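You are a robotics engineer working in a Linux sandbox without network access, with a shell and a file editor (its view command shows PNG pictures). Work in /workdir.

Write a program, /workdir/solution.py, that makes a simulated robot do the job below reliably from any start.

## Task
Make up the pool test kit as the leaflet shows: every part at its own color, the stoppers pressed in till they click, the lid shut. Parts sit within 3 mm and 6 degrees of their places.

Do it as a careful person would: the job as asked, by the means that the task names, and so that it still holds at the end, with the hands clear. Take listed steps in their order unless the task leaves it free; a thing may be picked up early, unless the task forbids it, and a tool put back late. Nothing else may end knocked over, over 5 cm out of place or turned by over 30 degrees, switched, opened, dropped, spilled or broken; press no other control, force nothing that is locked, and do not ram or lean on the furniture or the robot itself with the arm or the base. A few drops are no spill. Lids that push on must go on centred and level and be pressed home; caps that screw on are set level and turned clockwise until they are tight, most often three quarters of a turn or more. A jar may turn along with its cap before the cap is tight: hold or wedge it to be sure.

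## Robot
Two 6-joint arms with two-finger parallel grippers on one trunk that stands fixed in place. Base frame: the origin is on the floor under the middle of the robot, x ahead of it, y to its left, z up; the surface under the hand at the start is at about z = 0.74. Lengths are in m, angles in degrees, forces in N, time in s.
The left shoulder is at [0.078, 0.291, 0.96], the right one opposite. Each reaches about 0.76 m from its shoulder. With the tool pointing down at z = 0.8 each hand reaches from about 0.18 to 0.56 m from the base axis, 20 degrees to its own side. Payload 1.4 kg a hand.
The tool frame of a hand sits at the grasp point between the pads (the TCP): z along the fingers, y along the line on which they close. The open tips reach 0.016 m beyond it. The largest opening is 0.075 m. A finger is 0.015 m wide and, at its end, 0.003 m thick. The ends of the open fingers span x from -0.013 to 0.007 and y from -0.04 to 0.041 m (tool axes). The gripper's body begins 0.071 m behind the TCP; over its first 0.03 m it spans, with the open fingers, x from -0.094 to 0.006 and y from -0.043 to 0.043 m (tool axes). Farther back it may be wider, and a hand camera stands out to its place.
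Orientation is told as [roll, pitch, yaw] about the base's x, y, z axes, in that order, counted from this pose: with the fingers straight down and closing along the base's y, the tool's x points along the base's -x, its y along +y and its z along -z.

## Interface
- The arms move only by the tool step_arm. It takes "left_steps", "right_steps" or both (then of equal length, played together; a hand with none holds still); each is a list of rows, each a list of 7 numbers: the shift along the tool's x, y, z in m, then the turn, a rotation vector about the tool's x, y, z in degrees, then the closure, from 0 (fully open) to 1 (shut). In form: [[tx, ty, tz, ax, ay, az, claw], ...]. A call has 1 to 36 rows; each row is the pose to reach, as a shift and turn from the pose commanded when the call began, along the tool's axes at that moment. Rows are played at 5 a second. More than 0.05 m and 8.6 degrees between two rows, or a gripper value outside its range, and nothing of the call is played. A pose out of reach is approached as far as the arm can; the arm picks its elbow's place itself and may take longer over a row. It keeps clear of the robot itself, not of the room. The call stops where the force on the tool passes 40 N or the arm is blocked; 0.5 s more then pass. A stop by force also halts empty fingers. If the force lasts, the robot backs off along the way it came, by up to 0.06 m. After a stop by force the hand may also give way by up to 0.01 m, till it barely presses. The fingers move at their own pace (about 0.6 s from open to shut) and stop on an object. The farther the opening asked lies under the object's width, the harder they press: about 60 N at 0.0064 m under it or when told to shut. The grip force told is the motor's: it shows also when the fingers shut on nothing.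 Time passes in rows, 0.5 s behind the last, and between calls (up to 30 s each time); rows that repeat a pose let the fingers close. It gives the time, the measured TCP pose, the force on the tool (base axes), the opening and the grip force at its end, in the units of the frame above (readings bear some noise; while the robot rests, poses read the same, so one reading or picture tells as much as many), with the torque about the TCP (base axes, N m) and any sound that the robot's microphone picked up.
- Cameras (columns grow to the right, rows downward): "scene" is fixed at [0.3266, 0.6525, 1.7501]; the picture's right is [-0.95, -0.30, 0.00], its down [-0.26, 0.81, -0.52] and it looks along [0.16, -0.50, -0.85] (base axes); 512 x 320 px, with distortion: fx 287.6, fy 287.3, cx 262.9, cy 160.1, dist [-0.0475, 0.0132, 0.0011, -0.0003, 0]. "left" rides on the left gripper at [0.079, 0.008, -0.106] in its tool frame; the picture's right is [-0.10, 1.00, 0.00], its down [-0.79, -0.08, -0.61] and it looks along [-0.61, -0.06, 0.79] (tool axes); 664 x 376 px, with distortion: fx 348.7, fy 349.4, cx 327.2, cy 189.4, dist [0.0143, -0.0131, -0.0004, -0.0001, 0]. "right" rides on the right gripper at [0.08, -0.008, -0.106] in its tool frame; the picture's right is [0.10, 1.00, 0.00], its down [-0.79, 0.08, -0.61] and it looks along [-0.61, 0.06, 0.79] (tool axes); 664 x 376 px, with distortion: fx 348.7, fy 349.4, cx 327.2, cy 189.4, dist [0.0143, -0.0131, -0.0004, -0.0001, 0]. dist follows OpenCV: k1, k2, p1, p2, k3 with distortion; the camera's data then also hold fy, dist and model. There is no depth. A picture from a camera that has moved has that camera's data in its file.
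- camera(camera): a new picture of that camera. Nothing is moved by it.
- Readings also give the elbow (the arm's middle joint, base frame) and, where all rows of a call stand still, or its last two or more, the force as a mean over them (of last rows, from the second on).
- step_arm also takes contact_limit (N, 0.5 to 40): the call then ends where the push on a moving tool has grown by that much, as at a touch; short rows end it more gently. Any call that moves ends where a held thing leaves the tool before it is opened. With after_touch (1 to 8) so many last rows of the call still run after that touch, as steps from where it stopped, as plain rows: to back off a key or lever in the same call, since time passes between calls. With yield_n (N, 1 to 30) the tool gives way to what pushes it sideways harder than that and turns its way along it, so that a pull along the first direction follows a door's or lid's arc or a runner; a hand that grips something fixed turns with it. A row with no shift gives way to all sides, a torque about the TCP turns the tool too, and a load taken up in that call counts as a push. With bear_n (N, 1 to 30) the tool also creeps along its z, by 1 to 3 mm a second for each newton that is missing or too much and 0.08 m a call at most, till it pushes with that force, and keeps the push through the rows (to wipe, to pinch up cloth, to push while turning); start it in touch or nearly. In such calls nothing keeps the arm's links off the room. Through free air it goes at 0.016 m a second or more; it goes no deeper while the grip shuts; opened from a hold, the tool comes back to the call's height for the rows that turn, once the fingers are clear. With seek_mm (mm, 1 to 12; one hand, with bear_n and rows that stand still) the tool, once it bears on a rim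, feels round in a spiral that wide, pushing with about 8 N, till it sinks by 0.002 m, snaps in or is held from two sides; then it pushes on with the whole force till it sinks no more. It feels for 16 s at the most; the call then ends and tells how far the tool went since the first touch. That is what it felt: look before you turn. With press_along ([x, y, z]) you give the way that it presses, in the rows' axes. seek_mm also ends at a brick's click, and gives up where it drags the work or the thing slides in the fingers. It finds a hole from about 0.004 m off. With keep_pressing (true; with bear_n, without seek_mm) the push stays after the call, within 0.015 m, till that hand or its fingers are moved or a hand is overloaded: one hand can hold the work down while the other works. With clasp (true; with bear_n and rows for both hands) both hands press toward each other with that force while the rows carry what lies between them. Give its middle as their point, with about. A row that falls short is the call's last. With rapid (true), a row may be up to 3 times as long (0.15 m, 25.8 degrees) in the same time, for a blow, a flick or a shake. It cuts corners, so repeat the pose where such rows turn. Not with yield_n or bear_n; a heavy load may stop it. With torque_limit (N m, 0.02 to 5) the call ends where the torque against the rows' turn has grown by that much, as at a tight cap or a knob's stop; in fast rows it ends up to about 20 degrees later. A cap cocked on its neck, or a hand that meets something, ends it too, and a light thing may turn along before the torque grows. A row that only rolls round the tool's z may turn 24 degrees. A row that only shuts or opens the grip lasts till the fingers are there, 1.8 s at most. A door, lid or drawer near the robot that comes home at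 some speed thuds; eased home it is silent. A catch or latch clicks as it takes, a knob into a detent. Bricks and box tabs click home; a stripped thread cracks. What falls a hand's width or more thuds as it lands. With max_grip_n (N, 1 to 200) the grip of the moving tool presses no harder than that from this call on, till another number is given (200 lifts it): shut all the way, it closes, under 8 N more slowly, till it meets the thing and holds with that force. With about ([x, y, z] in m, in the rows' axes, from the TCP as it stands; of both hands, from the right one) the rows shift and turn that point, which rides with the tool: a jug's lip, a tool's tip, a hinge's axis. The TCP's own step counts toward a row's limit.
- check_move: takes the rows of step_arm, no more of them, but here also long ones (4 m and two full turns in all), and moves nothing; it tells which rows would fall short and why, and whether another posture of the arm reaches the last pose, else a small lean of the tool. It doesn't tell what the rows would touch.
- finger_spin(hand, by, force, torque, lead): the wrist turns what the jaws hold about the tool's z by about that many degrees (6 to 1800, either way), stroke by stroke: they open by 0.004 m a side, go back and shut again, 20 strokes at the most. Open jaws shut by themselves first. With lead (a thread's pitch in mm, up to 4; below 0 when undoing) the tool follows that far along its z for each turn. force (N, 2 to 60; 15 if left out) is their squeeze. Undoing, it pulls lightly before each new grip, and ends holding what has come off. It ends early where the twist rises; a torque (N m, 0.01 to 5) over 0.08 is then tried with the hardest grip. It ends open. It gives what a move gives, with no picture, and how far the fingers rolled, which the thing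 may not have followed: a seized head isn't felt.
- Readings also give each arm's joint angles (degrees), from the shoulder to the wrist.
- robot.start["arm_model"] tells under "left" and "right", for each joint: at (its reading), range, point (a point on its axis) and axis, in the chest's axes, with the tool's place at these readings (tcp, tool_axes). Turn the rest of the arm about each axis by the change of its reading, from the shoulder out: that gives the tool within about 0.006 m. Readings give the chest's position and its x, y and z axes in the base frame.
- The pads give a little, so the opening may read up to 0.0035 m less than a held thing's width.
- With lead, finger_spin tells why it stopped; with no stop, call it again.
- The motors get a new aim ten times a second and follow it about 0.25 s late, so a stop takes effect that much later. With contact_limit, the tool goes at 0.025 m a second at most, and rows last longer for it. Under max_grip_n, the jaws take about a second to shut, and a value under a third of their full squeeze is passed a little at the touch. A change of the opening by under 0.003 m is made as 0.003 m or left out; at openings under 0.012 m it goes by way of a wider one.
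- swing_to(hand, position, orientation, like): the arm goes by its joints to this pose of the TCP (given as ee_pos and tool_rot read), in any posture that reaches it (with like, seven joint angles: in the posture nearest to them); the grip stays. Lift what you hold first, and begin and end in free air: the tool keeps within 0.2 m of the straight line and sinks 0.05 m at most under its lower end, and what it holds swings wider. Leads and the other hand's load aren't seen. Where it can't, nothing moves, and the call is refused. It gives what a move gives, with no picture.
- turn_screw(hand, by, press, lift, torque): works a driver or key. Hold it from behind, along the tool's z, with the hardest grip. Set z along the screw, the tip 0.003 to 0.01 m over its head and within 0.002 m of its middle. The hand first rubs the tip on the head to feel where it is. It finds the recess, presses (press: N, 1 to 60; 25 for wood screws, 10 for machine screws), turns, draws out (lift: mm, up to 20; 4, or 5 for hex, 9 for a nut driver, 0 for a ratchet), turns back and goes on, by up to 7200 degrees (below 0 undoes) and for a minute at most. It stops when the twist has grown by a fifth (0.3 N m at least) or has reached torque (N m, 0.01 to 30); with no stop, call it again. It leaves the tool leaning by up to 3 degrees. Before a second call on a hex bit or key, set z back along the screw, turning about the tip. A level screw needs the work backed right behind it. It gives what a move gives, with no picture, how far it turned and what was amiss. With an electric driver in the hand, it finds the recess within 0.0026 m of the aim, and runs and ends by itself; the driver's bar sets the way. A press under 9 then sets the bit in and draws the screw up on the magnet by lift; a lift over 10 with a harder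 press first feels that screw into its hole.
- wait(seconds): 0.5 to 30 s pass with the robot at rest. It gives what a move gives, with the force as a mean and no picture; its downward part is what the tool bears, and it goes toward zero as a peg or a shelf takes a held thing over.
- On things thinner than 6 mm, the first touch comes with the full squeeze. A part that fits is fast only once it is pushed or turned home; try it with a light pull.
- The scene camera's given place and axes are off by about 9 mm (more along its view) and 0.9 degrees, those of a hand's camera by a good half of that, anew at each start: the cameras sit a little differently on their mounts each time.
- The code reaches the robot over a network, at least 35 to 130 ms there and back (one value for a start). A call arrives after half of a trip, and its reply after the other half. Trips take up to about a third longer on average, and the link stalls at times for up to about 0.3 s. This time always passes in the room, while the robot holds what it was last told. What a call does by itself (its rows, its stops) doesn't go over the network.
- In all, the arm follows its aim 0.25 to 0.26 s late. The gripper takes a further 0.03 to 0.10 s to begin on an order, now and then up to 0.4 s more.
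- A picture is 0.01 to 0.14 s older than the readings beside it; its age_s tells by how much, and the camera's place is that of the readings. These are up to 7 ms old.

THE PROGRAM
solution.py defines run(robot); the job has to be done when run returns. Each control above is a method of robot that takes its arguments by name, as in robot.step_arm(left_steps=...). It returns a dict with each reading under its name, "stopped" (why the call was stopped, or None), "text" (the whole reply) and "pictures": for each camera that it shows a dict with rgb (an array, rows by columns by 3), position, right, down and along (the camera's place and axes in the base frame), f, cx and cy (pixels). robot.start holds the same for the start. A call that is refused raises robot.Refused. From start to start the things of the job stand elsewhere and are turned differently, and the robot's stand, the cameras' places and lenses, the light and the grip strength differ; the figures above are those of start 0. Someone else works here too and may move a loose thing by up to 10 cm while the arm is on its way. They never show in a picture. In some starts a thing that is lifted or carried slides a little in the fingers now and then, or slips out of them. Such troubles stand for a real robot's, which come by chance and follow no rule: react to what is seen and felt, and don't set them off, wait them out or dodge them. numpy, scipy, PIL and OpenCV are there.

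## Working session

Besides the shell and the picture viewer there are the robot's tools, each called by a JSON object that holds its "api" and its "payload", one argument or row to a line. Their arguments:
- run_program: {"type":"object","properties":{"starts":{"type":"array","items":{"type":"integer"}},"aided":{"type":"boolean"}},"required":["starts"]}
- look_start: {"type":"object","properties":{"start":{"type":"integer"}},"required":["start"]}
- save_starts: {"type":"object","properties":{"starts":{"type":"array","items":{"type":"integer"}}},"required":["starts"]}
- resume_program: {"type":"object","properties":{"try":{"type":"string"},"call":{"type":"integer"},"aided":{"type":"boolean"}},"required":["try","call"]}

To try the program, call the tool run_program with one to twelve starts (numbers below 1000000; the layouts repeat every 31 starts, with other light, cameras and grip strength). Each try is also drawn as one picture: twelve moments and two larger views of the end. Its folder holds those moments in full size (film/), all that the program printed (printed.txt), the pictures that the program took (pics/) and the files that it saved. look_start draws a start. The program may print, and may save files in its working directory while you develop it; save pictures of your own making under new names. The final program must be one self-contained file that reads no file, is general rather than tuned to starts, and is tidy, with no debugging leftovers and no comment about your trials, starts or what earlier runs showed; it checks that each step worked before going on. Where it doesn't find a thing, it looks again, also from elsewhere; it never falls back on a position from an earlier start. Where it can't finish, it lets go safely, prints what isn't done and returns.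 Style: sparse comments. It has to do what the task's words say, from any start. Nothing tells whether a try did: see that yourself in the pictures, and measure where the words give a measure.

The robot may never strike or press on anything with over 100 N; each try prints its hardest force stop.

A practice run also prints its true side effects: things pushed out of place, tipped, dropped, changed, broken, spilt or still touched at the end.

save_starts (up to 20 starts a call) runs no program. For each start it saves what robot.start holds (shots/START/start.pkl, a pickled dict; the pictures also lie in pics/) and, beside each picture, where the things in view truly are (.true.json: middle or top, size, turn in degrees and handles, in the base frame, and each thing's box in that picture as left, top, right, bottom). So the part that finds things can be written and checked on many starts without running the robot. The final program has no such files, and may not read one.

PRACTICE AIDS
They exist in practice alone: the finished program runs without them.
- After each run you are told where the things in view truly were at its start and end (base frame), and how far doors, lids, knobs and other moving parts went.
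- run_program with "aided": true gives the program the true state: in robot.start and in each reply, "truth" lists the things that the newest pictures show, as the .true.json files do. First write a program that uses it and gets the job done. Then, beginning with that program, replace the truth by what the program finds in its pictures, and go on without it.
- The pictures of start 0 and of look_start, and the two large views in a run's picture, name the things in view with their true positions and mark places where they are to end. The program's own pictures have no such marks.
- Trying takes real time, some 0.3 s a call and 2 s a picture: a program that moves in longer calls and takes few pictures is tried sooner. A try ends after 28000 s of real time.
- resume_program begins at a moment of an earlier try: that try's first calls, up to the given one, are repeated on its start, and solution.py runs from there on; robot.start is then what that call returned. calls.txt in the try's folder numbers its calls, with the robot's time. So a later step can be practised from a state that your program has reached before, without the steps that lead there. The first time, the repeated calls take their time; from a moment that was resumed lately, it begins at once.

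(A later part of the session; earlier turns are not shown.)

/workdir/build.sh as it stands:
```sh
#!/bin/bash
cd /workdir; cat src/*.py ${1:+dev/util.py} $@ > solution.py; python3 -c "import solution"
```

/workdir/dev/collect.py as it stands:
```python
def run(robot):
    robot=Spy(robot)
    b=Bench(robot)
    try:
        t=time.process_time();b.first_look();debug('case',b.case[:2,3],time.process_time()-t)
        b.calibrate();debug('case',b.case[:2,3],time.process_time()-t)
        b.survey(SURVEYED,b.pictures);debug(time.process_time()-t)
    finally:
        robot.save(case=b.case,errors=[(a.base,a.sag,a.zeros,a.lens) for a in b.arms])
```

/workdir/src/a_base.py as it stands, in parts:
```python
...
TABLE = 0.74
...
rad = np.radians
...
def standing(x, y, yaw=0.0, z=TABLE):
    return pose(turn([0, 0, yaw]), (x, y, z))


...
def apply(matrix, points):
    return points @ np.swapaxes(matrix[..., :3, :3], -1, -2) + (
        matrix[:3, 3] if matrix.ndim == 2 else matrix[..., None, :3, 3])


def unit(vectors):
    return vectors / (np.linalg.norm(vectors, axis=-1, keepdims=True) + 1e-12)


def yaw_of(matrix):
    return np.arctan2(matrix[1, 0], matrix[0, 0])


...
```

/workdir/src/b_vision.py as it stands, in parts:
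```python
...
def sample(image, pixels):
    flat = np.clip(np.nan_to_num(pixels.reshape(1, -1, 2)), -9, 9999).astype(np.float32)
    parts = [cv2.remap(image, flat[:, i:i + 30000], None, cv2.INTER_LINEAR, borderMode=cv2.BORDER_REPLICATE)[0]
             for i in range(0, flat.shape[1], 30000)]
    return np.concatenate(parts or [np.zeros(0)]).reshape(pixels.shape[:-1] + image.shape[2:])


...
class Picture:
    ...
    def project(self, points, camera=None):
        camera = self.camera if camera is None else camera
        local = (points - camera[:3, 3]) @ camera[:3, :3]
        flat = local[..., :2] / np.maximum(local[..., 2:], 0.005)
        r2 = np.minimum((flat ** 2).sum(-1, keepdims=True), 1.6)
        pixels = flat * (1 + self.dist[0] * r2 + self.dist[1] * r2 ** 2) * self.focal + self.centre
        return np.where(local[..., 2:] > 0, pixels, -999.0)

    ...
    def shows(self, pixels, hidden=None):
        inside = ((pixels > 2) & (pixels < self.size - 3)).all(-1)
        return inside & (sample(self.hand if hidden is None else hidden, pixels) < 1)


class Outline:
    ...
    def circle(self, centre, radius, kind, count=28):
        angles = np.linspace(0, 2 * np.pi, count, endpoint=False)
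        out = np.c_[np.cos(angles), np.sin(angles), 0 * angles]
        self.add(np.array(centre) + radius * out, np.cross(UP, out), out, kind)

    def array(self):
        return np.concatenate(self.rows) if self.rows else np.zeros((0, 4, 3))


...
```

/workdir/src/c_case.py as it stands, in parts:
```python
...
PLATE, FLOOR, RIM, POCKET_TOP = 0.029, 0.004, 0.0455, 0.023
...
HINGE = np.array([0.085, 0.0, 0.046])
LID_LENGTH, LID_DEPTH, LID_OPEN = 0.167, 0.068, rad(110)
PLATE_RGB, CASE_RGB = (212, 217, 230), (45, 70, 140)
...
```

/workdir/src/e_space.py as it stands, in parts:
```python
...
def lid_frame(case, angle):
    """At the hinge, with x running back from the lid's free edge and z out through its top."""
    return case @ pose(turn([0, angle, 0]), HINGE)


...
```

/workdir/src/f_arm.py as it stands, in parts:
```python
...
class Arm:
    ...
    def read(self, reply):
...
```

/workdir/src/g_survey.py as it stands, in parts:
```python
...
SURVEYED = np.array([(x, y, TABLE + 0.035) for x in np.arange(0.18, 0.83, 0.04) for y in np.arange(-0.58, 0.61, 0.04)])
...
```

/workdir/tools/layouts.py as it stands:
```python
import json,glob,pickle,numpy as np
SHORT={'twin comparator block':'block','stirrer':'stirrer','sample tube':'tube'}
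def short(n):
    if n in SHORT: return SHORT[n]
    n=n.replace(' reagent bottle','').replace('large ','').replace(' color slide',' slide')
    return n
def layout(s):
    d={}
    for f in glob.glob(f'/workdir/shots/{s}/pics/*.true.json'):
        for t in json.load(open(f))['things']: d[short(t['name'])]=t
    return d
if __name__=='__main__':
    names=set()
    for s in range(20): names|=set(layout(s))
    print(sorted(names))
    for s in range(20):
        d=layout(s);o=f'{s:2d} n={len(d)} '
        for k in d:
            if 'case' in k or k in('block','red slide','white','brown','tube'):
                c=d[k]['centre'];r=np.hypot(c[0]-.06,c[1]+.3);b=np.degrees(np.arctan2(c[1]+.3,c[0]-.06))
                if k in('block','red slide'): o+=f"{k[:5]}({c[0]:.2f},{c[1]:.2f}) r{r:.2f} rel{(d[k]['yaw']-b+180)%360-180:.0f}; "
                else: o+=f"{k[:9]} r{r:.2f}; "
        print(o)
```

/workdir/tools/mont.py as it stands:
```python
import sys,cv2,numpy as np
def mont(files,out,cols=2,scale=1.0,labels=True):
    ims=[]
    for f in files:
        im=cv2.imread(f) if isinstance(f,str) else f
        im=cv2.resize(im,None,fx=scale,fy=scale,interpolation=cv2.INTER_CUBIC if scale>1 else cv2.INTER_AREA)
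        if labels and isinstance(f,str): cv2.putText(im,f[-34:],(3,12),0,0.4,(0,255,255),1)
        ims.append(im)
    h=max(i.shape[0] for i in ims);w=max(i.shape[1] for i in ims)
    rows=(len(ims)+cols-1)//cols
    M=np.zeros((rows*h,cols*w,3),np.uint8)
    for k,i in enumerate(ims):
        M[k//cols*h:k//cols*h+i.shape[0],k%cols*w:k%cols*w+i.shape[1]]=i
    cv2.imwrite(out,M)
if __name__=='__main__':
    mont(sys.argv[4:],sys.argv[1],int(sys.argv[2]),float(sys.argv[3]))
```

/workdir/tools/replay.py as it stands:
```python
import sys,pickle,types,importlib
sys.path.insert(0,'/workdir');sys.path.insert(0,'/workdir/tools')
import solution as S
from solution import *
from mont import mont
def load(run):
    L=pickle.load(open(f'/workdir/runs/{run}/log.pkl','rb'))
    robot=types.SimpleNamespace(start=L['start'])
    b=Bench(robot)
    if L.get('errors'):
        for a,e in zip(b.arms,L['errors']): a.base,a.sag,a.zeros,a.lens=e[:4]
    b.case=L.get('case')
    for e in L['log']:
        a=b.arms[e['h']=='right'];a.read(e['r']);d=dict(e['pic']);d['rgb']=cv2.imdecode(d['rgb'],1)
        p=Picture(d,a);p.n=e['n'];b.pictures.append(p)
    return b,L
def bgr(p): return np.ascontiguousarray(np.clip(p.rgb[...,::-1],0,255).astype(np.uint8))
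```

{"api": "run_program", "payload": {
  "starts": [1,3,6,7,9,14,18],
  "aided": true
}}

```text
start 1: the program ran to its end; ended at 155 s after 89 calls; force stops 0; side effects: none; picture: runs/010_start1/film.png
truly, at the start (base frame, m): green reagent bottle middle [0.351, 0.207, 0.782], turned 4.0 degrees; red reagent bottle middle [0.316, 0.131, 0.782], turned -160.0 degrees; purple reagent bottle middle [0.304, -0.241, 0.782], turned 86.0 degrees; yellow reagent bottle middle [0.27, 0.199, 0.782], turned -19.0 degrees; black reagent bottle middle [0.575, 0.287, 0.782], turned -152.0 degrees; blue reagent bottle middle [0.312, 0.323, 0.782], turned 87.0 degrees; pink reagent bottle middle [0.548, 0.16, 0.782], turned 88.0 degrees; orange reagent bottle middle [0.398, 0.153, 0.782], turned -54.0 degrees; large brown reagent bottle middle [0.27, -0.377, 0.788], turned 132.0 degrees; large white reagent bottle middle [0.364, -0.257, 0.788], turned 100.0 degrees; twin comparator block middle [0.633, -0.363, 0.78], turned -76.0 degrees; red color slide middle [0.553, -0.4, 0.79], turned -99.0 degrees; yellow color slide middle [0.561, -0.351, 0.79], turned -99.0 degrees; sample tube middle [0.447, -0.362, 0.778], turned -26.0 degrees; stirrer middle [0.547, -0.45, 0.792], turned -99.0 degrees; red stopper middle [0.354, -0.347, 0.751], turned -166.0 degrees
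truly, at the end (base frame, m): green reagent bottle middle [0.351, 0.207, 0.782], turned 4.0 degrees; red reagent bottle middle [0.316, 0.131, 0.782], turned -160.0 degrees; purple reagent bottle middle [0.304, -0.241, 0.782], turned 86.0 degrees; yellow reagent bottle middle [0.27, 0.199, 0.782], turned -19.0 degrees; black reagent bottle middle [0.575, 0.287, 0.782], turned -152.0 degrees; blue reagent bottle middle [0.312, 0.323, 0.782], turned 87.0 degrees; pink reagent bottle middle [0.548, 0.16, 0.782], turned 88.0 degrees; orange reagent bottle middle [0.398, 0.153, 0.782], turned -54.0 degrees; large brown reagent bottle middle [0.27, -0.377, 0.788], turned 132.0 degrees; large white reagent bottle middle [0.364, -0.257, 0.788], turned 100.0 degrees; twin comparator block middle [0.633, -0.363, 0.78], turned -76.0 degrees; red color slide middle [0.553, -0.4, 0.79], turned -99.0 degrees; yellow color slide middle [0.561, -0.351, 0.79], turned -99.0 degrees; sample tube middle [0.447, -0.362, 0.778], turned -26.0 degrees; stirrer middle [0.547, -0.45, 0.792], turned -99.0 degrees; red stopper middle [0.354, -0.347, 0.751], turned -166.0 degrees
truly, parts that move: test kit lid turns from 0 (shut) to 110 (open) degrees: 110 at the start, 110 to 110 on the way, 110 at the end
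case [ 0.466 -0.064] 0.58
left 330 8 120
right 420 16 120
cost 35.21 148
case [ 0.438 -0.073] 11.622
survey 10 0.11 0.033
13.179

start 3: the program ran to its end; ended at 157 s after 86 calls; force stops 0; side effects: none; picture: runs/010_start3/film.png
truly, at the start (base frame, m): green reagent bottle middle [0.256, 0.367, 0.782], turned -45.0 degrees; red reagent bottle middle [0.453, 0.33, 0.782], turned -100.0 degrees; purple reagent bottle middle [0.187, -0.06, 0.782], turned 56.0 degrees; yellow reagent bottle middle [0.557, 0.08, 0.782], turned -54.0 degrees; black reagent bottle middle [0.381, 0.314, 0.782], turned 24.0 degrees; pink reagent bottle middle [0.411, 0.231, 0.782], turned 59.0 degrees; orange reagent bottle middle [0.206, 0.056, 0.782], turned 1.0 degrees; large brown reagent bottle middle [0.569, -0.369, 0.788], turned -126.0 degrees; large white reagent bottle middle [0.484, -0.182, 0.788], turned -164.0 degrees; twin comparator block middle [0.194, -0.269, 0.78], turned -82.0 degrees; red color slide middle [0.346, -0.246, 0.79], turned -75.0 degrees; yellow color slide middle [0.333, -0.197, 0.79], turned -75.0 degrees; sample tube middle [0.552, -0.107, 0.778], turned 101.0 degrees; stirrer middle [0.36, -0.294, 0.792], turned -75.0 degrees; red stopper middle [0.251, -0.206, 0.751], turned -42.0 degrees; yellow stopper middle [0.214, -0.116, 0.751], turned 161.0 degrees
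truly, at the end (base frame, m): green reagent bottle middle [0.256, 0.367, 0.782], turned -45.0 degrees; red reagent bottle middle [0.453, 0.33, 0.782], turned -100.0 degrees; purple reagent bottle middle [0.187, -0.06, 0.782], turned 56.0 degrees; yellow reagent bottle middle [0.557, 0.08, 0.782], turned -54.0 degrees; black reagent bottle middle [0.381, 0.314, 0.782], turned 24.0 degrees; blue reagent bottle middle [0.213, 0.199, 0.782], turned -82.0 degrees; pink reagent bottle middle [0.411, 0.231, 0.782], turned 59.0 degrees; orange reagent bottle middle [0.206, 0.056, 0.782], turned 1.0 degrees; large brown reagent bottle middle [0.569, -0.369, 0.788], turned -126.0 degrees; large white reagent bottle middle [0.484, -0.182, 0.788], turned -164.0 degrees; twin comparator block middle [0.194, -0.269, 0.78], turned -82.0 degrees; red color slide middle [0.346, -0.246, 0.79], turned -75.0 degrees; yellow color slide middle [0.333, -0.197, 0.79], turned -75.0 degrees; sample tube middle [0.552, -0.107, 0.778], turned 101.0 degrees; stirrer middle [0.36, -0.294, 0.792], turned -75.0 degrees; red stopper middle [0.251, -0.206, 0.751], turned -42.0 degrees
truly, parts that move: test kit lid turns from 0 (shut) to 110 (open) degrees: 110 at the start, 110 to 110 on the way, 110 at the end
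case [0.348 0.046] 0.587
left 710 8 120
right 445 16 115
cost 53.696 148
case [0.333 0.034] 9.943
survey 9 0.073 0.035
11.181

start 6: the program ran to its end; ended at 158 s after 87 calls; force stops 0; side effects: none; picture: runs/010_start6/film.png
truly, at the start (base frame, m): green reagent bottle middle [0.558, 0.389, 0.782], turned 62.0 degrees; red reagent bottle middle [0.363, -0.004, 0.782], turned 24.0 degrees; purple reagent bottle middle [0.448, 0.401, 0.782], turned 42.0 degrees; yellow reagent bottle middle [0.625, 0.27, 0.782], turned 42.0 degrees; black reagent bottle middle [0.377, 0.439, 0.782], turned -2.0 degrees; blue reagent bottle middle [0.403, 0.256, 0.782], turned -56.0 degrees; pink reagent bottle middle [0.507, 0.281, 0.782], turned 128.0 degrees; orange reagent bottle middle [0.374, 0.167, 0.782], turned 116.0 degrees; large brown reagent bottle middle [0.598, -0.338, 0.788], turned 37.0 degrees; large white reagent bottle middle [0.695, -0.385, 0.788], turned 25.0 degrees; twin comparator block middle [0.653, -0.229, 0.78], turned 82.0 degrees; red color slide middle [0.51, -0.275, 0.79], turned -76.0 degrees; yellow color slide middle [0.498, -0.226, 0.79], turned -76.0 degrees; sample tube middle [0.411, -0.218, 0.778], turned 26.0 degrees; stirrer middle [0.524, -0.323, 0.792], turned -76.0 degrees; red stopper middle [0.342, -0.248, 0.751], turned 8.0 degrees
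truly, at the end (base frame, m): green reagent bottle middle [0.558, 0.389, 0.782], turned 62.0 degrees; red reagent bottle middle [0.363, -0.004, 0.782], turned 24.0 degrees; purple reagent bottle middle [0.448, 0.401, 0.782], turned 42.0 degrees; yellow reagent bottle middle [0.625, 0.27, 0.782], turned 42.0 degrees; black reagent bottle middle [0.377, 0.439, 0.782], turned -2.0 degrees; blue reagent bottle middle [0.403, 0.256, 0.782], turned -56.0 degrees; pink reagent bottle middle [0.507, 0.281, 0.782], turned 128.0 degrees; large brown reagent bottle middle [0.598, -0.338, 0.788], turned 37.0 degrees; large white reagent bottle middle [0.695, -0.385, 0.788], turned 25.0 degrees; twin comparator block middle [0.653, -0.229, 0.78], turned 82.0 degrees; red color slide middle [0.51, -0.275, 0.79], turned -76.0 degrees; yellow color slide middle [0.498, -0.226, 0.79], turned -76.0 degrees; sample tube middle [0.411, -0.218, 0.778], turned 26.0 degrees; stirrer middle [0.524, -0.323, 0.792], turned -76.0 degrees; red stopper middle [0.342, -0.248, 0.751], turned 8.0 degrees; yellow stopper middle [0.364, -0.141, 0.751], turned 81.0 degrees
case [0.515 0.024] 0.565
missed [-0.001 -0.029 -0.004  0.112  0.016 -0.024] []
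missed [-0.017  0.023  0.006 -0.095 -0.063  0.026] []
missed [-0.004 -0.01  -0.008 -0.008  0.029 -0.446] ['row 7 (row 7: joint 4 at its end (1 is at the shoulder); short by 0.002 m and 3.0 degrees)']
missed [ 0.033  0.009  0.061  0.224 -0.386 -0.185] ['row 5 (row 5: joint 4 at its end (1 is at the shoulder); short by 0.01 m and 3.0 degrees)']
missed [ 0.     0.012 -0.035 -0.079  0.048  0.023] []
left 332 8 120
right 167 16 120
cost 77.551 148
case [0.48  0.036] 10.538
survey 9 0.133 0.035
11.987

start 7: the program ran to its end; ended at 169 s after 86 calls; force stops 0; side effects: none; picture: runs/010_start7/film.png
truly, at the start (base frame, m): green reagent bottle middle [0.375, 0.271, 0.782], turned 36.0 degrees; red reagent bottle middle [0.479, 0.391, 0.782], turned -131.0 degrees; purple reagent bottle middle [0.233, 0.064, 0.782], turned 138.0 degrees; yellow reagent bottle middle [0.57, 0.088, 0.782], turned 130.0 degrees; black reagent bottle middle [0.475, 0.241, 0.782], turned 168.0 degrees; pink reagent bottle middle [0.412, 0.183, 0.782], turned 125.0 degrees; orange reagent bottle middle [0.265, 0.328, 0.782], turned 95.0 degrees; large brown reagent bottle middle [0.54, -0.239, 0.788], turned -9.0 degrees; large white reagent bottle middle [0.613, -0.195, 0.788], turned -77.0 degrees; twin comparator block middle [0.423, -0.488, 0.78], turned -167.0 degrees; red color slide middle [0.425, -0.357, 0.79], turned -85.0 degrees; yellow color slide middle [0.42, -0.307, 0.79], turned -85.0 degrees; sample tube middle [0.294, -0.236, 0.778], turned 166.0 degrees; stirrer middle [0.431, -0.406, 0.792], turned -85.0 degrees; red stopper middle [0.331, -0.358, 0.751], turned 102.0 degrees; yellow stopper middle [0.282, -0.361, 0.751], turned 82.0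 degrees
truly, at the end (base frame, m): green reagent bottle middle [0.375, 0.271, 0.782], turned 36.0 degrees; red reagent bottle middle [0.479, 0.391, 0.782], turned -131.0 degrees; purple reagent bottle middle [0.233, 0.064, 0.782], turned 138.0 degrees; yellow reagent bottle middle [0.57, 0.088, 0.782], turned 130.0 degrees; black reagent bottle middle [0.475, 0.241, 0.782], turned 168.0 degrees; blue reagent bottle middle [0.223, 0.118, 0.782], turned -22.0 degrees; pink reagent bottle middle [0.412, 0.183, 0.782], turned 125.0 degrees; orange reagent bottle middle [0.265, 0.328, 0.782], turned 95.0 degrees; large brown reagent bottle middle [0.54, -0.239, 0.788], turned -9.0 degrees; large white reagent bottle middle [0.613, -0.195, 0.788], turned -77.0 degrees; twin comparator block middle [0.423, -0.488, 0.78], turned -167.0 degrees; red color slide middle [0.425, -0.357, 0.79], turned -85.0 degrees; yellow color slide middle [0.42, -0.307, 0.79], turned -85.0 degrees; sample tube middle [0.294, -0.236, 0.778], turned 166.0 degrees; stirrer middle [0.431, -0.406, 0.792], turned -85.0 degrees; red stopper middle [0.331, -0.358, 0.751], turned 102.0 degrees
truly, parts that move: test kit lid turns from 0 (shut) to 110 (open) degrees: 110 at the start, 110 to 110 on the way, 110 at the end
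case [ 0.383 -0.032] 0.535
left 550 8 119
right 522 16 120
cost 47.587 148
case [ 0.383 -0.033] 9.167
survey 9 0.114 0.035
10.385

start 9: the program ran to its end; ended at 165 s after 86 calls; force stops 0; side effects: none; picture: runs/010_start9/film.png
truly, at the start (base frame, m): green reagent bottle middle [0.214, 0.326, 0.782], turned -123.0 degrees; red reagent bottle middle [0.275, 0.227, 0.782], turned 0.0 degrees; purple reagent bottle middle [0.337, 0.309, 0.782], turned 72.0 degrees; yellow reagent bottle middle [0.396, 0.244, 0.782], turned 40.0 degrees; black reagent bottle middle [0.403, 0.181, 0.782], turned -5.0 degrees; blue reagent bottle middle [0.393, 0.339, 0.782], turned 117.0 degrees; pink reagent bottle middle [0.531, 0.092, 0.782], turned 79.0 degrees; orange reagent bottle middle [0.449, 0.234, 0.782], turned -72.0 degrees; large brown reagent bottle middle [0.524, -0.236, 0.788], turned -49.0 degrees; large white reagent bottle middle [0.524, -0.314, 0.788], turned -32.0 degrees; twin comparator block middle [0.357, -0.472, 0.78], turned -56.0 degrees; red color slide middle [0.427, -0.322, 0.79], turned -98.0 degrees; yellow color slide middle [0.434, -0.273, 0.79], turned -98.0 degrees; stirrer middle [0.422, -0.372, 0.792], turned -98.0 degrees; red stopper middle [0.291, -0.337, 0.751], turned 7.0 degrees; yellow stopper middle [0.312, -0.225, 0.751], turned -169.0 degrees
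truly, at the end (base frame, m): green reagent bottle middle [0.214, 0.326, 0.782], turned -123.0 degrees; red reagent bottle middle [0.275, 0.227, 0.782], turned 0.0 degrees; purple reagent bottle middle [0.337, 0.309, 0.782], turned 72.0 degrees; yellow reagent bottle middle [0.396, 0.244, 0.782], turned 40.0 degrees; black reagent bottle middle [0.403, 0.181, 0.782], turned -5.0 degrees; blue reagent bottle middle [0.393, 0.339, 0.782], turned 117.0 degrees; pink reagent bottle middle [0.531, 0.092, 0.782], turned 79.0 degrees; orange reagent bottle middle [0.449, 0.234, 0.782], turned -72.0 degrees; large brown reagent bottle middle [0.524, -0.236, 0.788], turned -49.0 degrees; large white reagent bottle middle [0.524, -0.314, 0.788], turned -32.0 degrees; twin comparator block middle [0.357, -0.472, 0.78], turned -56.0 degrees; red color slide middle [0.427, -0.322, 0.79], turned -98.0 degrees; yellow color slide middle [0.434, -0.273, 0.79], turned -98.0 degrees; stirrer middle [0.422, -0.372, 0.792], turned -98.0 degrees; red stopper middle [0.291, -0.337, 0.751], turned 7.0 degrees; yellow stopper middle [0.312, -0.225, 0.751], turned -169.0 degrees
case [ 0.321 -0.01 ] 0.568
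left 667 8 116
right 574 16 111
cost 99.36 148
case [ 0.332 -0.03 ] 9.768
survey 9 0.12 0.031
11.025

start 14: the program ran to its end; ended at 163 s after 89 calls; force stops 0; side effects: none; picture: runs/010_start14/film.png
truly, at the start (base frame, m): green reagent bottle middle [0.463, 0.383, 0.782], turned -85.0 degrees; red reagent bottle middle [0.355, 0.019, 0.782], turned -96.0 degrees; purple reagent bottle middle [0.589, 0.239, 0.782], turned 178.0 degrees; yellow reagent bottle middle [0.44, 0.301, 0.782], turned 67.0 degrees; black reagent bottle middle [0.338, 0.079, 0.782], turned 14.0 degrees; blue reagent bottle middle [0.537, 0.232, 0.782], turned 173.0 degrees; pink reagent bottle middle [0.624, 0.4, 0.782], turned -170.0 degrees; orange reagent bottle middle [0.576, 0.344, 0.782], turned -161.0 degrees; large brown reagent bottle middle [0.55, -0.422, 0.788], turned 110.0 degrees; large white reagent bottle middle [0.619, -0.254, 0.788], turned -121.0 degrees; twin comparator block middle [0.781, -0.133, 0.78], turned -28.0 degrees; red color slide middle [0.489, -0.252, 0.79], turned -94.0 degrees; yellow color slide middle [0.493, -0.202, 0.79], turned -94.0 degrees; sample tube middle [0.369, -0.146, 0.778], turned 8.0 degrees; stirrer middle [0.488, -0.302, 0.792], turned -94.0 degrees; red stopper middle [0.351, -0.256, 0.751], turned 61.0 degrees
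truly, at the end (base frame, m): green reagent bottle middle [0.463, 0.383, 0.782], turned -85.0 degrees; purple reagent bottle middle [0.589, 0.239, 0.782], turned 178.0 degrees; yellow reagent bottle middle [0.44, 0.301, 0.782], turned 67.0 degrees; blue reagent bottle middle [0.537, 0.232, 0.782], turned 173.0 degrees; pink reagent bottle middle [0.624, 0.4, 0.782], turned -170.0 degrees; orange reagent bottle middle [0.576, 0.344, 0.782], turned -161.0 degrees; large brown reagent bottle middle [0.55, -0.422, 0.788], turned 110.0 degrees; large white reagent bottle middle [0.619, -0.254, 0.788], turned -121.0 degrees; twin comparator block middle [0.781, -0.133, 0.78], turned -28.0 degrees; red color slide middle [0.489, -0.252, 0.79], turned -94.0 degrees; yellow color slide middle [0.493, -0.202, 0.79], turned -94.0 degrees; sample tube middle [0.369, -0.146, 0.778], turned 8.0 degrees; stirrer middle [0.488, -0.302, 0.792], turned -94.0 degrees; red stopper middle [0.351, -0.256, 0.751], turned 61.0 degrees; yellow stopper middle [0.321, -0.177, 0.751], turned -26.0 degrees; teal stopper middle [0.366, -0.387, 0.751], turned -115.0 degrees
truly, parts that move: test kit lid turns from 0 (shut) to 110 (open) degrees: 110 at the start, 110 to 110 on the way, 110 at the end
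case [0.498 0.031] 0.562
left 399 8 120
right 192 16 120
cost 45.121 148
case [0.48  0.026] 9.212
survey 10 0.09 0.029
10.493

start 18: the program ran to its end; ended at 156 s after 86 calls; force stops 0; side effects: none; picture: runs/010_start18/film.png
truly, at the start (base frame, m): green reagent bottle middle [0.339, 0.416, 0.782], turned -43.0 degrees; red reagent bottle middle [0.339, 0.504, 0.782], turned 142.0 degrees; purple reagent bottle middle [0.319, 0.31, 0.782], turned 137.0 degrees; yellow reagent bottle middle [0.27, 0.43, 0.782], turned -96.0 degrees; black reagent bottle middle [0.411, 0.423, 0.782], turned -84.0 degrees; blue reagent bottle middle [0.435, 0.532, 0.782], turned -167.0 degrees; pink reagent bottle middle [0.193, 0.439, 0.782], turned 139.0 degrees; orange reagent bottle middle [0.235, 0.515, 0.782], turned -54.0 degrees; large brown reagent bottle middle [0.589, -0.035, 0.788], turned -27.0 degrees; twin comparator block middle [0.446, -0.311, 0.78], turned 37.0 degrees; red color slide middle [0.462, -0.131, 0.79], turned -104.0 degrees; yellow color slide middle [0.474, -0.083, 0.79], turned -104.0 degrees; stirrer middle [0.452, -0.18, 0.792], turned -104.0 degrees; red stopper middle [0.293, -0.24, 0.751], turned -99.0 degrees; yellow stopper middle [0.316, -0.141, 0.751], turned -124.0 degrees; teal stopper middle [0.342, -0.191, 0.751], turned 114.0 degrees
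truly, at the end (base frame, m): green reagent bottle middle [0.339, 0.416, 0.782], turned -43.0 degrees; red reagent bottle middle [0.339, 0.504, 0.782], turned 142.0 degrees; purple reagent bottle middle [0.319, 0.31, 0.782], turned 137.0 degrees; yellow reagent bottle middle [0.27, 0.43, 0.782], turned -96.0 degrees; black reagent bottle middle [0.411, 0.423, 0.782], turned -84.0 degrees; blue reagent bottle middle [0.435, 0.532, 0.782], turned -167.0 degrees; pink reagent bottle middle [0.193, 0.439, 0.782], turned 139.0 degrees; orange reagent bottle middle [0.235, 0.515, 0.782], turned -54.0 degrees; large brown reagent bottle middle [0.589, -0.035, 0.788], turned -27.0 degrees; large white reagent bottle middle [0.238, -0.012, 0.788], turned 119.0 degrees; twin comparator block middle [0.446, -0.311, 0.78], turned 37.0 degrees; red color slide middle [0.462, -0.131, 0.79], turned -104.0 degrees; yellow color slide middle [0.474, -0.083, 0.79], turned -104.0 degrees; sample tube middle [0.69, -0.161, 0.778], turned -30.0 degrees; stirrer middle [0.452, -0.18, 0.792], turned -104.0 degrees; red stopper middle [0.293, -0.24, 0.751], turned -99.0 degrees
case [0.373 0.134] 0.567
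left 736 8 120
right 216 16 120
cost 42.012 148
case [0.395 0.118] 11.28
survey 9 0.114 0.022
12.631
```

```bash
cd /workdir && cat > tools/c3.py <<'E'
from replay import *
ims=[]
for run in ['009_start0']+[f'010_start{s}' for s in (1,3,6,7,9,14,18)]:
    b,L=load(run)
    xs,ys=np.arange(.95,.1,-.002),np.arange(.75,-.75,-.002)
    P=np.stack(np.broadcast_arrays(xs[:,None],ys[None],TABLE),-1)
    st=[]
    for p in b.pictures:
        px=p.project(P);c=sample(p.rgb,px);c[~p.shows(px)]=np.nan;st.append(c)
    st=np.array(st);n=(~np.isnan(st[...,0])).sum(0)
    m=np.nan_to_num(np.nanmedian(st,0))[...,::-1].astype(np.uint8).copy()
    cv2.putText(m,run,(3,12),0,.5,(0,255,255));ims.append(m)
    if run=='010_start6':
        for e,p in zip(L['log'],b.pictures): print(p.arm.name[0],np.degrees(p.joints).round(0),end=' ')
mont(ims,'../v/m.png',2,1)
E
cd tools && python3 c3.py 2>/dev/null
```

```text
l [ -2.  -6.  19.  60. -14.  28.] l [-17.   6.  13.  45.  -3.  45.] l [-37.  14.  11.  45.  20. -73.] l [-23.  34. -25.  72.   4. -17.] l [ -7.  36. -27.  76. -24. -65.] l [-35.  56. -59.  77.   7. -93.] l [-14.  59. -60.  74. -11.  34.] l [-13.  50. -48.  80. -13.  74.] l [-30.  45. -38.  82.   6.  68.] r [ 29.  32.  -9.  42.   8. -55.] r [ 36.  39. -27.  61.   5.  -4.] r [ 42.  35. -11.  43.  -9.  53.] r [ 52.  48. -49.  74. -22.  36.] r [ 51.  53. -49.  74. -23.  96.] r [ 54.  51. -52.  83. -34. -80.] r [ 25.  55. -59.  83.  22. -47.] r [ 20.  39. -39.  76.  18. -98.] l [ 12. -26.  32.  68.  11. -33.] l [ 44.  10.  12.  69. -14.  88.] l [  8.  55. -49.  65. -45.  58.] l [-56.  55. -62.  72. -15.   9.] r [-13. -15.  33.  53. -19.  45.] r [ -37.   -5.   37.   68.   46. -105.] r [-41.  25.  -9.  74.  15.  12.] r [-87.  34. -12.  82.  35. -99.] r [  1.  57. -48.  73.  36. -65.] 
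```

View /workdir/v/m.png

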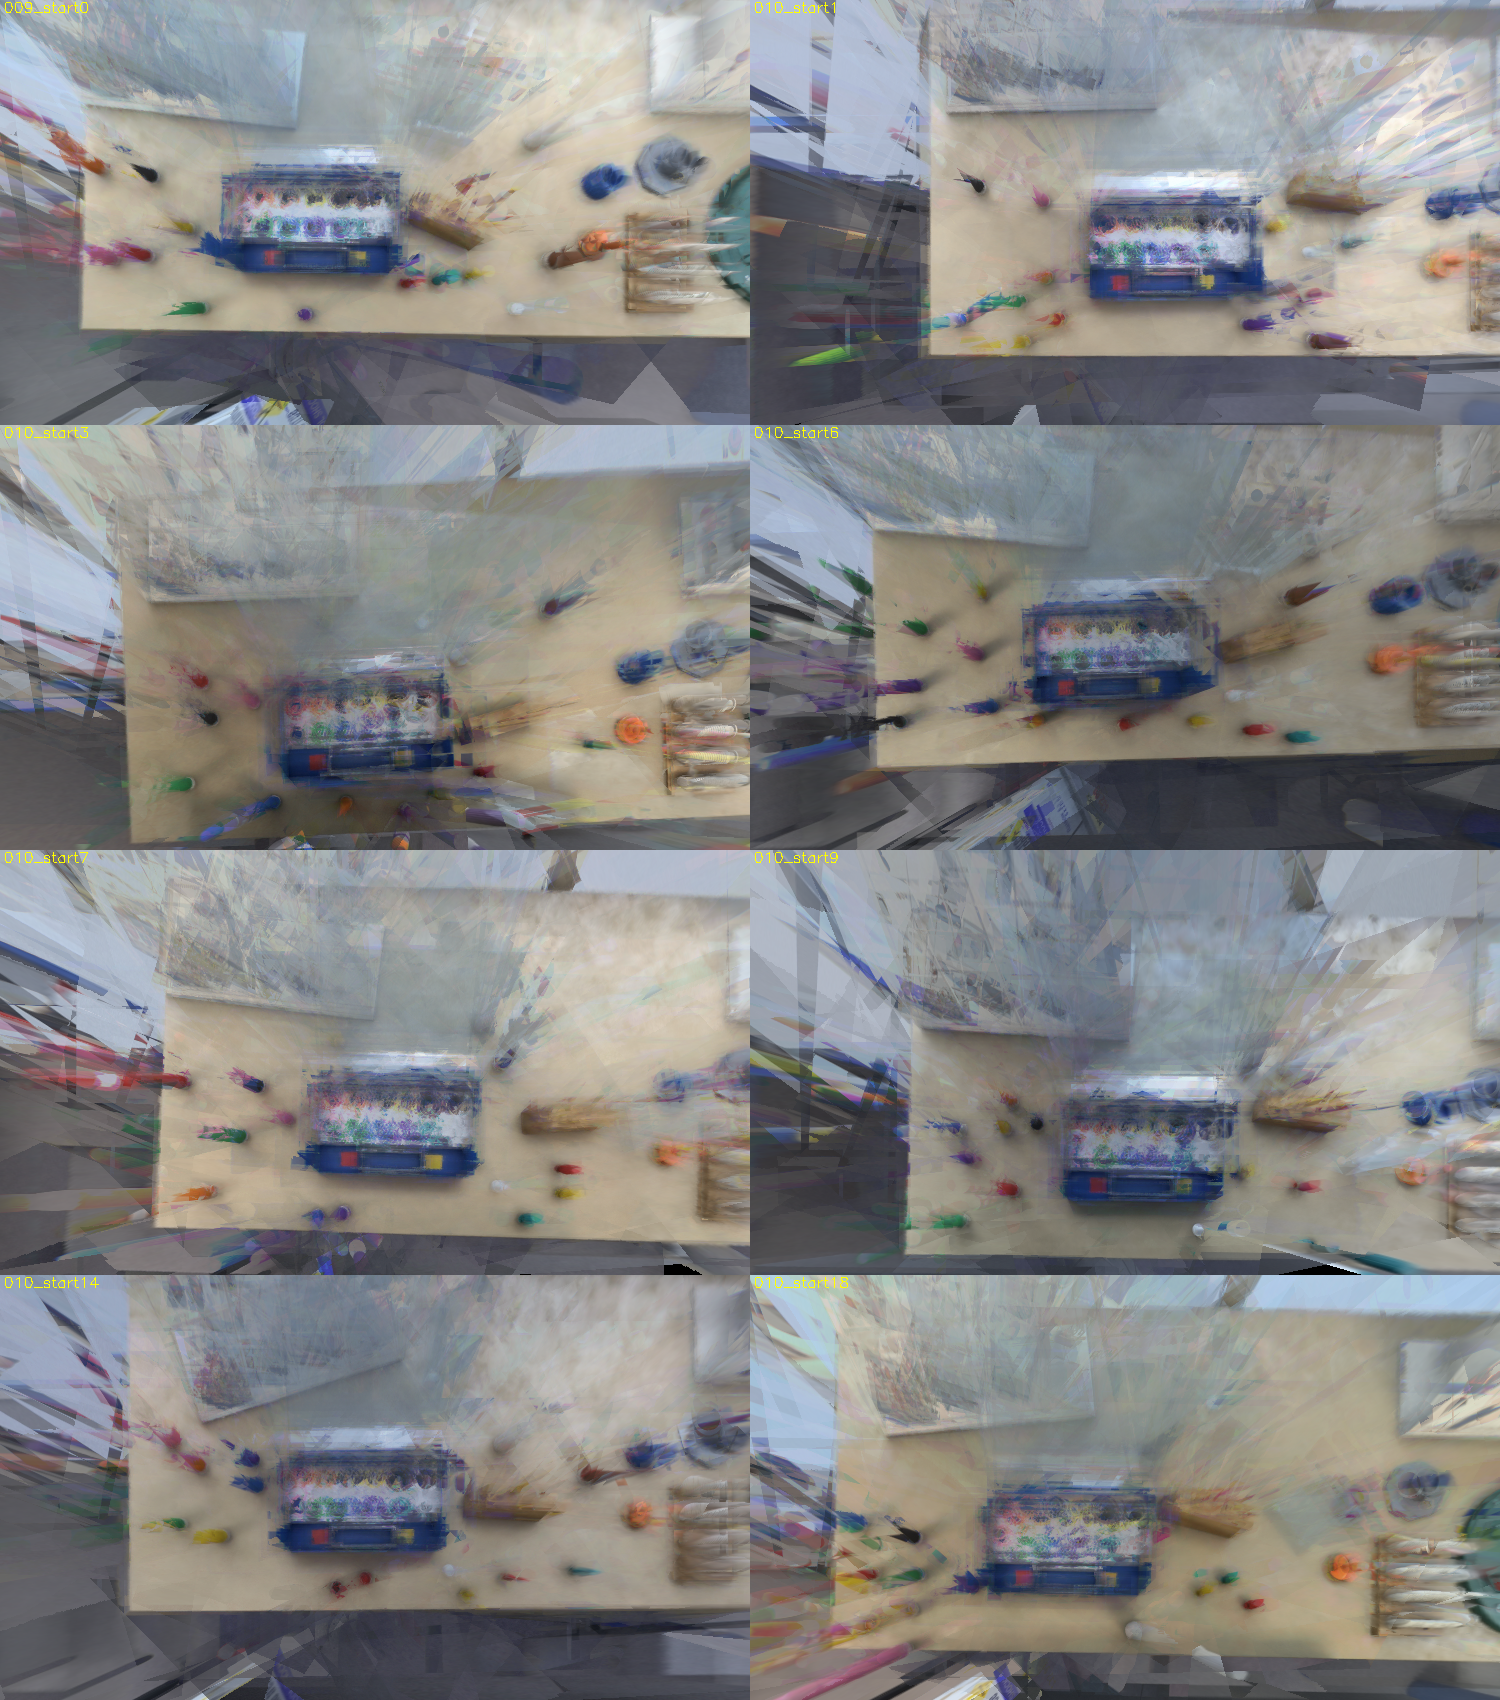

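```bash
cd /workdir && cat > tools/gauge.py <<'E'
from replay import *
from layouts import short,layout
from scipy.optimize import minimize
RUNS=['009_start0']+[f'010_start{s}' for s in (1,3,6,7,9,14,18)]
def truth(run,L):
    d=layout(int(run.split('start')[1])%31)
    d.update({short(k):v for k,v in L['truth'].items()});return d
def gauge(b,T):
    names=[n for n in T if n in('yellow','orange','red','purple','blue','green','pink','brown') or 'stopper' in n]
    P=np.array([[*T[n]['centre'][:2],TABLE+z] for n in names for z in ((.008,.016) if 'stopper' in n else (.02,.07))])
    maps=[cv2.GaussianBlur(np.linalg.norm((l:=p.log-p.log.mean(2,keepdims=True))-np.median(l.reshape(-1,3),0),axis=2).clip(0,.5),(0,0),5) for p in b.pictures]
    def f(x):
        Q=apply(standing(x[0]*.01,x[1]*.01,x[2]*.02,0),P);s=0
        for p,m in zip(b.pictures,maps):
            px=p.project(Q);s+=(sample(m,px)*p.shows(p.project(P))).sum()
        return -s
    x=minimize(f,np.zeros(3),method='Powell').x
    return standing(x[0]*.01,x[1]*.01,x[2]*.02,0)
if __name__=='__main__':
    out={}
    for run in RUNS:
        b,L=load(run);T=truth(run,L);G=gauge(b,T)
        out[run]={n:G@standing(*t['centre'][:2],rad(t['yaw'])) for n,t in T.items()}
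        print(run,len(T),G[:2,3]*1e3,np.degrees(yaw_of(G)).round(2))
    pickle.dump(out,open('../v/truth.pkl','wb'))
E
cat > tools/c4.py <<'E'
from replay import *
from gauge import RUNS
TR=pickle.load(open('../v/truth.pkl','rb'))
rows=[]
for run in RUNS:
    b,L=load(run)
    for a in b.arms:
        pl=[];tb=[]
        for p in b.pictures:
            if p.arm is not a: continue
            Q=apply(b.case,np.array([[.028,y,PLATE] for y in(-.091,-.043,.003,.049,.095)]));px=p.project(Q);ok=p.shows(px)
            if ok.sum()>2 and unit(p.eye-Q[2])[2]>.6: pl.append(np.median(sample(p.rgb,px[ok]),0))
            Q=SURVEYED*[1,1,0]+[0,0,TABLE];Q=Q[(Q[:,0]>.25)&(Q[:,0]<.6)&(abs(Q[:,1])<.4)];px=p.project(Q);ok=p.shows(px)
            if ok.sum()>20: tb.append(np.median(sample(p.rgb,px[ok]),0))
        pl=np.array(pl);ch=lambda c:np.log(c)-np.log(c).mean(-1,keepdims=True)
        print(run,a.name[0],np.median(pl,0).round(),pl.mean(1).std().round(),ch(pl).std(0).round(3),'table',np.median(tb,0).round(),(np.median(ch(np.array(tb)),0)-np.median(ch(pl),0)).round(2))
E
cd tools && python3 gauge.py && python3 c4.py
```

```text
Traceback (most recent call last):
  File "/workdir/tools/gauge.py", line 23, in <module>
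    out[run]={n:G@standing(*t['centre'][:2],rad(t['yaw'])) for n,t in T.items()}
                                                ~^^^^^^^
KeyError: 'yaw'
```

```bash
cd /workdir/tools && sed -i "s/for n,t in T.items()}/for n,t in T.items() if 'yaw' in t}/" gauge.py && python3 gauge.py && python3 c4.py; python3 -c "
import pickle;L=pickle.load(open('../runs/010_start1/log.pkl','rb'));print([v for v in L['truth'].values() if 'yaw' not in v])"
```

```text
009_start0 20 [-4.644 -0.904] -0.63
010_start1 19 [-1.643  0.09 ] -0.04
010_start3 23 [-2.598 -8.833] 2.75
010_start6 16 [-8.677 -1.184] 1.61
010_start7 22 [-6.475  4.26 ] -1.86
010_start9 19 [-7.727 -2.498] -0.71
010_start14 23 [-8.466 -4.716] 0.6
010_start18 18 [2.004 0.733] -1.29
009_start0 l [201. 206. 219.] 6.0 [0.001 0.002 0.002] table [147. 136. 137.] [ 0.1   0.   -0.11]
009_start0 r [193. 212. 233.] 8.0 [0.004 0.001 0.004] table [137. 136. 138.] [ 0.08 -0.01 -0.09]
010_start1 l [191. 202. 224.] 14.0 [0.002 0.002 0.002] table [164. 154. 143.] [ 0.12  0.03 -0.15]
010_start1 r [201. 210. 231.] 13.0 [0.002 0.002 0.004] table [169. 157. 146.] [ 0.14  0.02 -0.16]
010_start3 l [146. 154. 162.] 13.0 [0.004 0.003 0.003] table [116. 117. 119.] [ 0.08  0.02 -0.11]
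010_start3 r [164. 163. 165.] 12.0 [0.005 0.002 0.005] table [124. 116. 106.] [ 0.1  0.  -0.1]
010_start6 l [162. 168. 178.] 9.0 [0.004 0.004 0.007] table [118. 114. 104.] [ 0.12  0.02 -0.14]
010_start6 r [144. 151. 164.] 4.0 [0.007 0.003 0.009] table [109. 105. 105.] [ 0.12  0.   -0.11]
010_start7 l [175. 182. 196.] 7.0 [0.005 0.001 0.005] table [148. 143. 135.] [ 0.09  0.02 -0.12]
010_start7 r [191. 196. 209.] 5.0 [0.004 0.003 0.004] table [158. 152. 141.] [ 0.1   0.02 -0.12]
010_start9 l [137. 146. 163.] 9.0 [0.004 0.002 0.003] table [119. 116. 114.] [ 0.08  0.01 -0.08]
010_start9 r [154. 167. 185.] 9.0 [0.003 0.001 0.004] table [124. 120. 122.] [ 0.11 -0.   -0.11]
010_start14 l [155. 160. 179.] 11.0 [0.003 0.003 0.003] table [116. 108. 108.] [ 0.14  0.01 -0.14]
010_start14 r [166. 176. 195.] 9.0 [0.003 0.002 0.003] table [124. 117. 114.] [ 0.11  0.   -0.14]
010_start18 l [179. 189. 195.] 12.0 [0.003 0.002 0.004] table [140. 134. 122.] [ 0.1   0.03 -0.13]
010_start18 r [161. 159. 162.] 11.0 [0.009 0.002 0.01 ] table [137. 125. 109.] [ 0.11  0.03 -0.13]
[{'name': 'test kit lid', 'centre': [0.597, -0.075, 0.851], 'handles': [[0.594, -0.075, 0.949]], 'moves': 'turns', 'axis': [0.0, 1.0, 0.0], 'pivot': [0.525, -0.075, 0.785], 'now': 110.0, 'shut_open': [0.0, 110.0]}]
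```

```bash
cd /workdir && python3 - <<'E'
s=open('src/c_case.py').read()
s=s.replace("LID_LENGTH, LID_DEPTH, LID_OPEN = 0.167, 0.068, rad(110)","LID_LENGTH, LID_DEPTH, LID_OPEN = 0.168, 0.092, rad(110)")
open('src/c_case.py','w').write(s)
E
./build.sh dev/collect.py; cat > tools/c5.py <<'E'
from replay import *
from gauge import RUNS
ims=[]
def box(im,p,F,lo,hi,col):
    C=np.array(list(itertools.product(*zip(lo,hi))))
    for i in range(8):
        for k in (1,2,4):
            if not i&k:
                q=p.project(apply(F,np.linspace(C[i],C[i|k],30)))
                for u in q: cv2.circle(im,tuple(u.round().astype(int)),0,col)
for run in ('010_start1','010_start3','010_start9'):
    b,L=load(run);F=lid_frame(b.case,LID_OPEN)
    sc=[]
    for p in b.pictures:
        C=np.array(list(itertools.product((-.168,0),(-.145,.145),(0,.092))))
        sc.append(p.shows(p.project(apply(F,C))).sum()+4*abs(unit(p.eye-F[:3,3])[1]))
    for k in np.argsort(sc)[-2:]:
        p=b.pictures[k];im=bgr(p);box(im,p,F,(-.168,-.145,0),(0,.145,.092),(0,0,255));box(im,p,b.case,(-.0825,-.145,0),(.0825,.145,RIM),(0,255,0));ims.append(im)
mont(ims,'../v/m.png',2,1)
E
cd tools && python3 c5.py
```

```text
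(no output)
```

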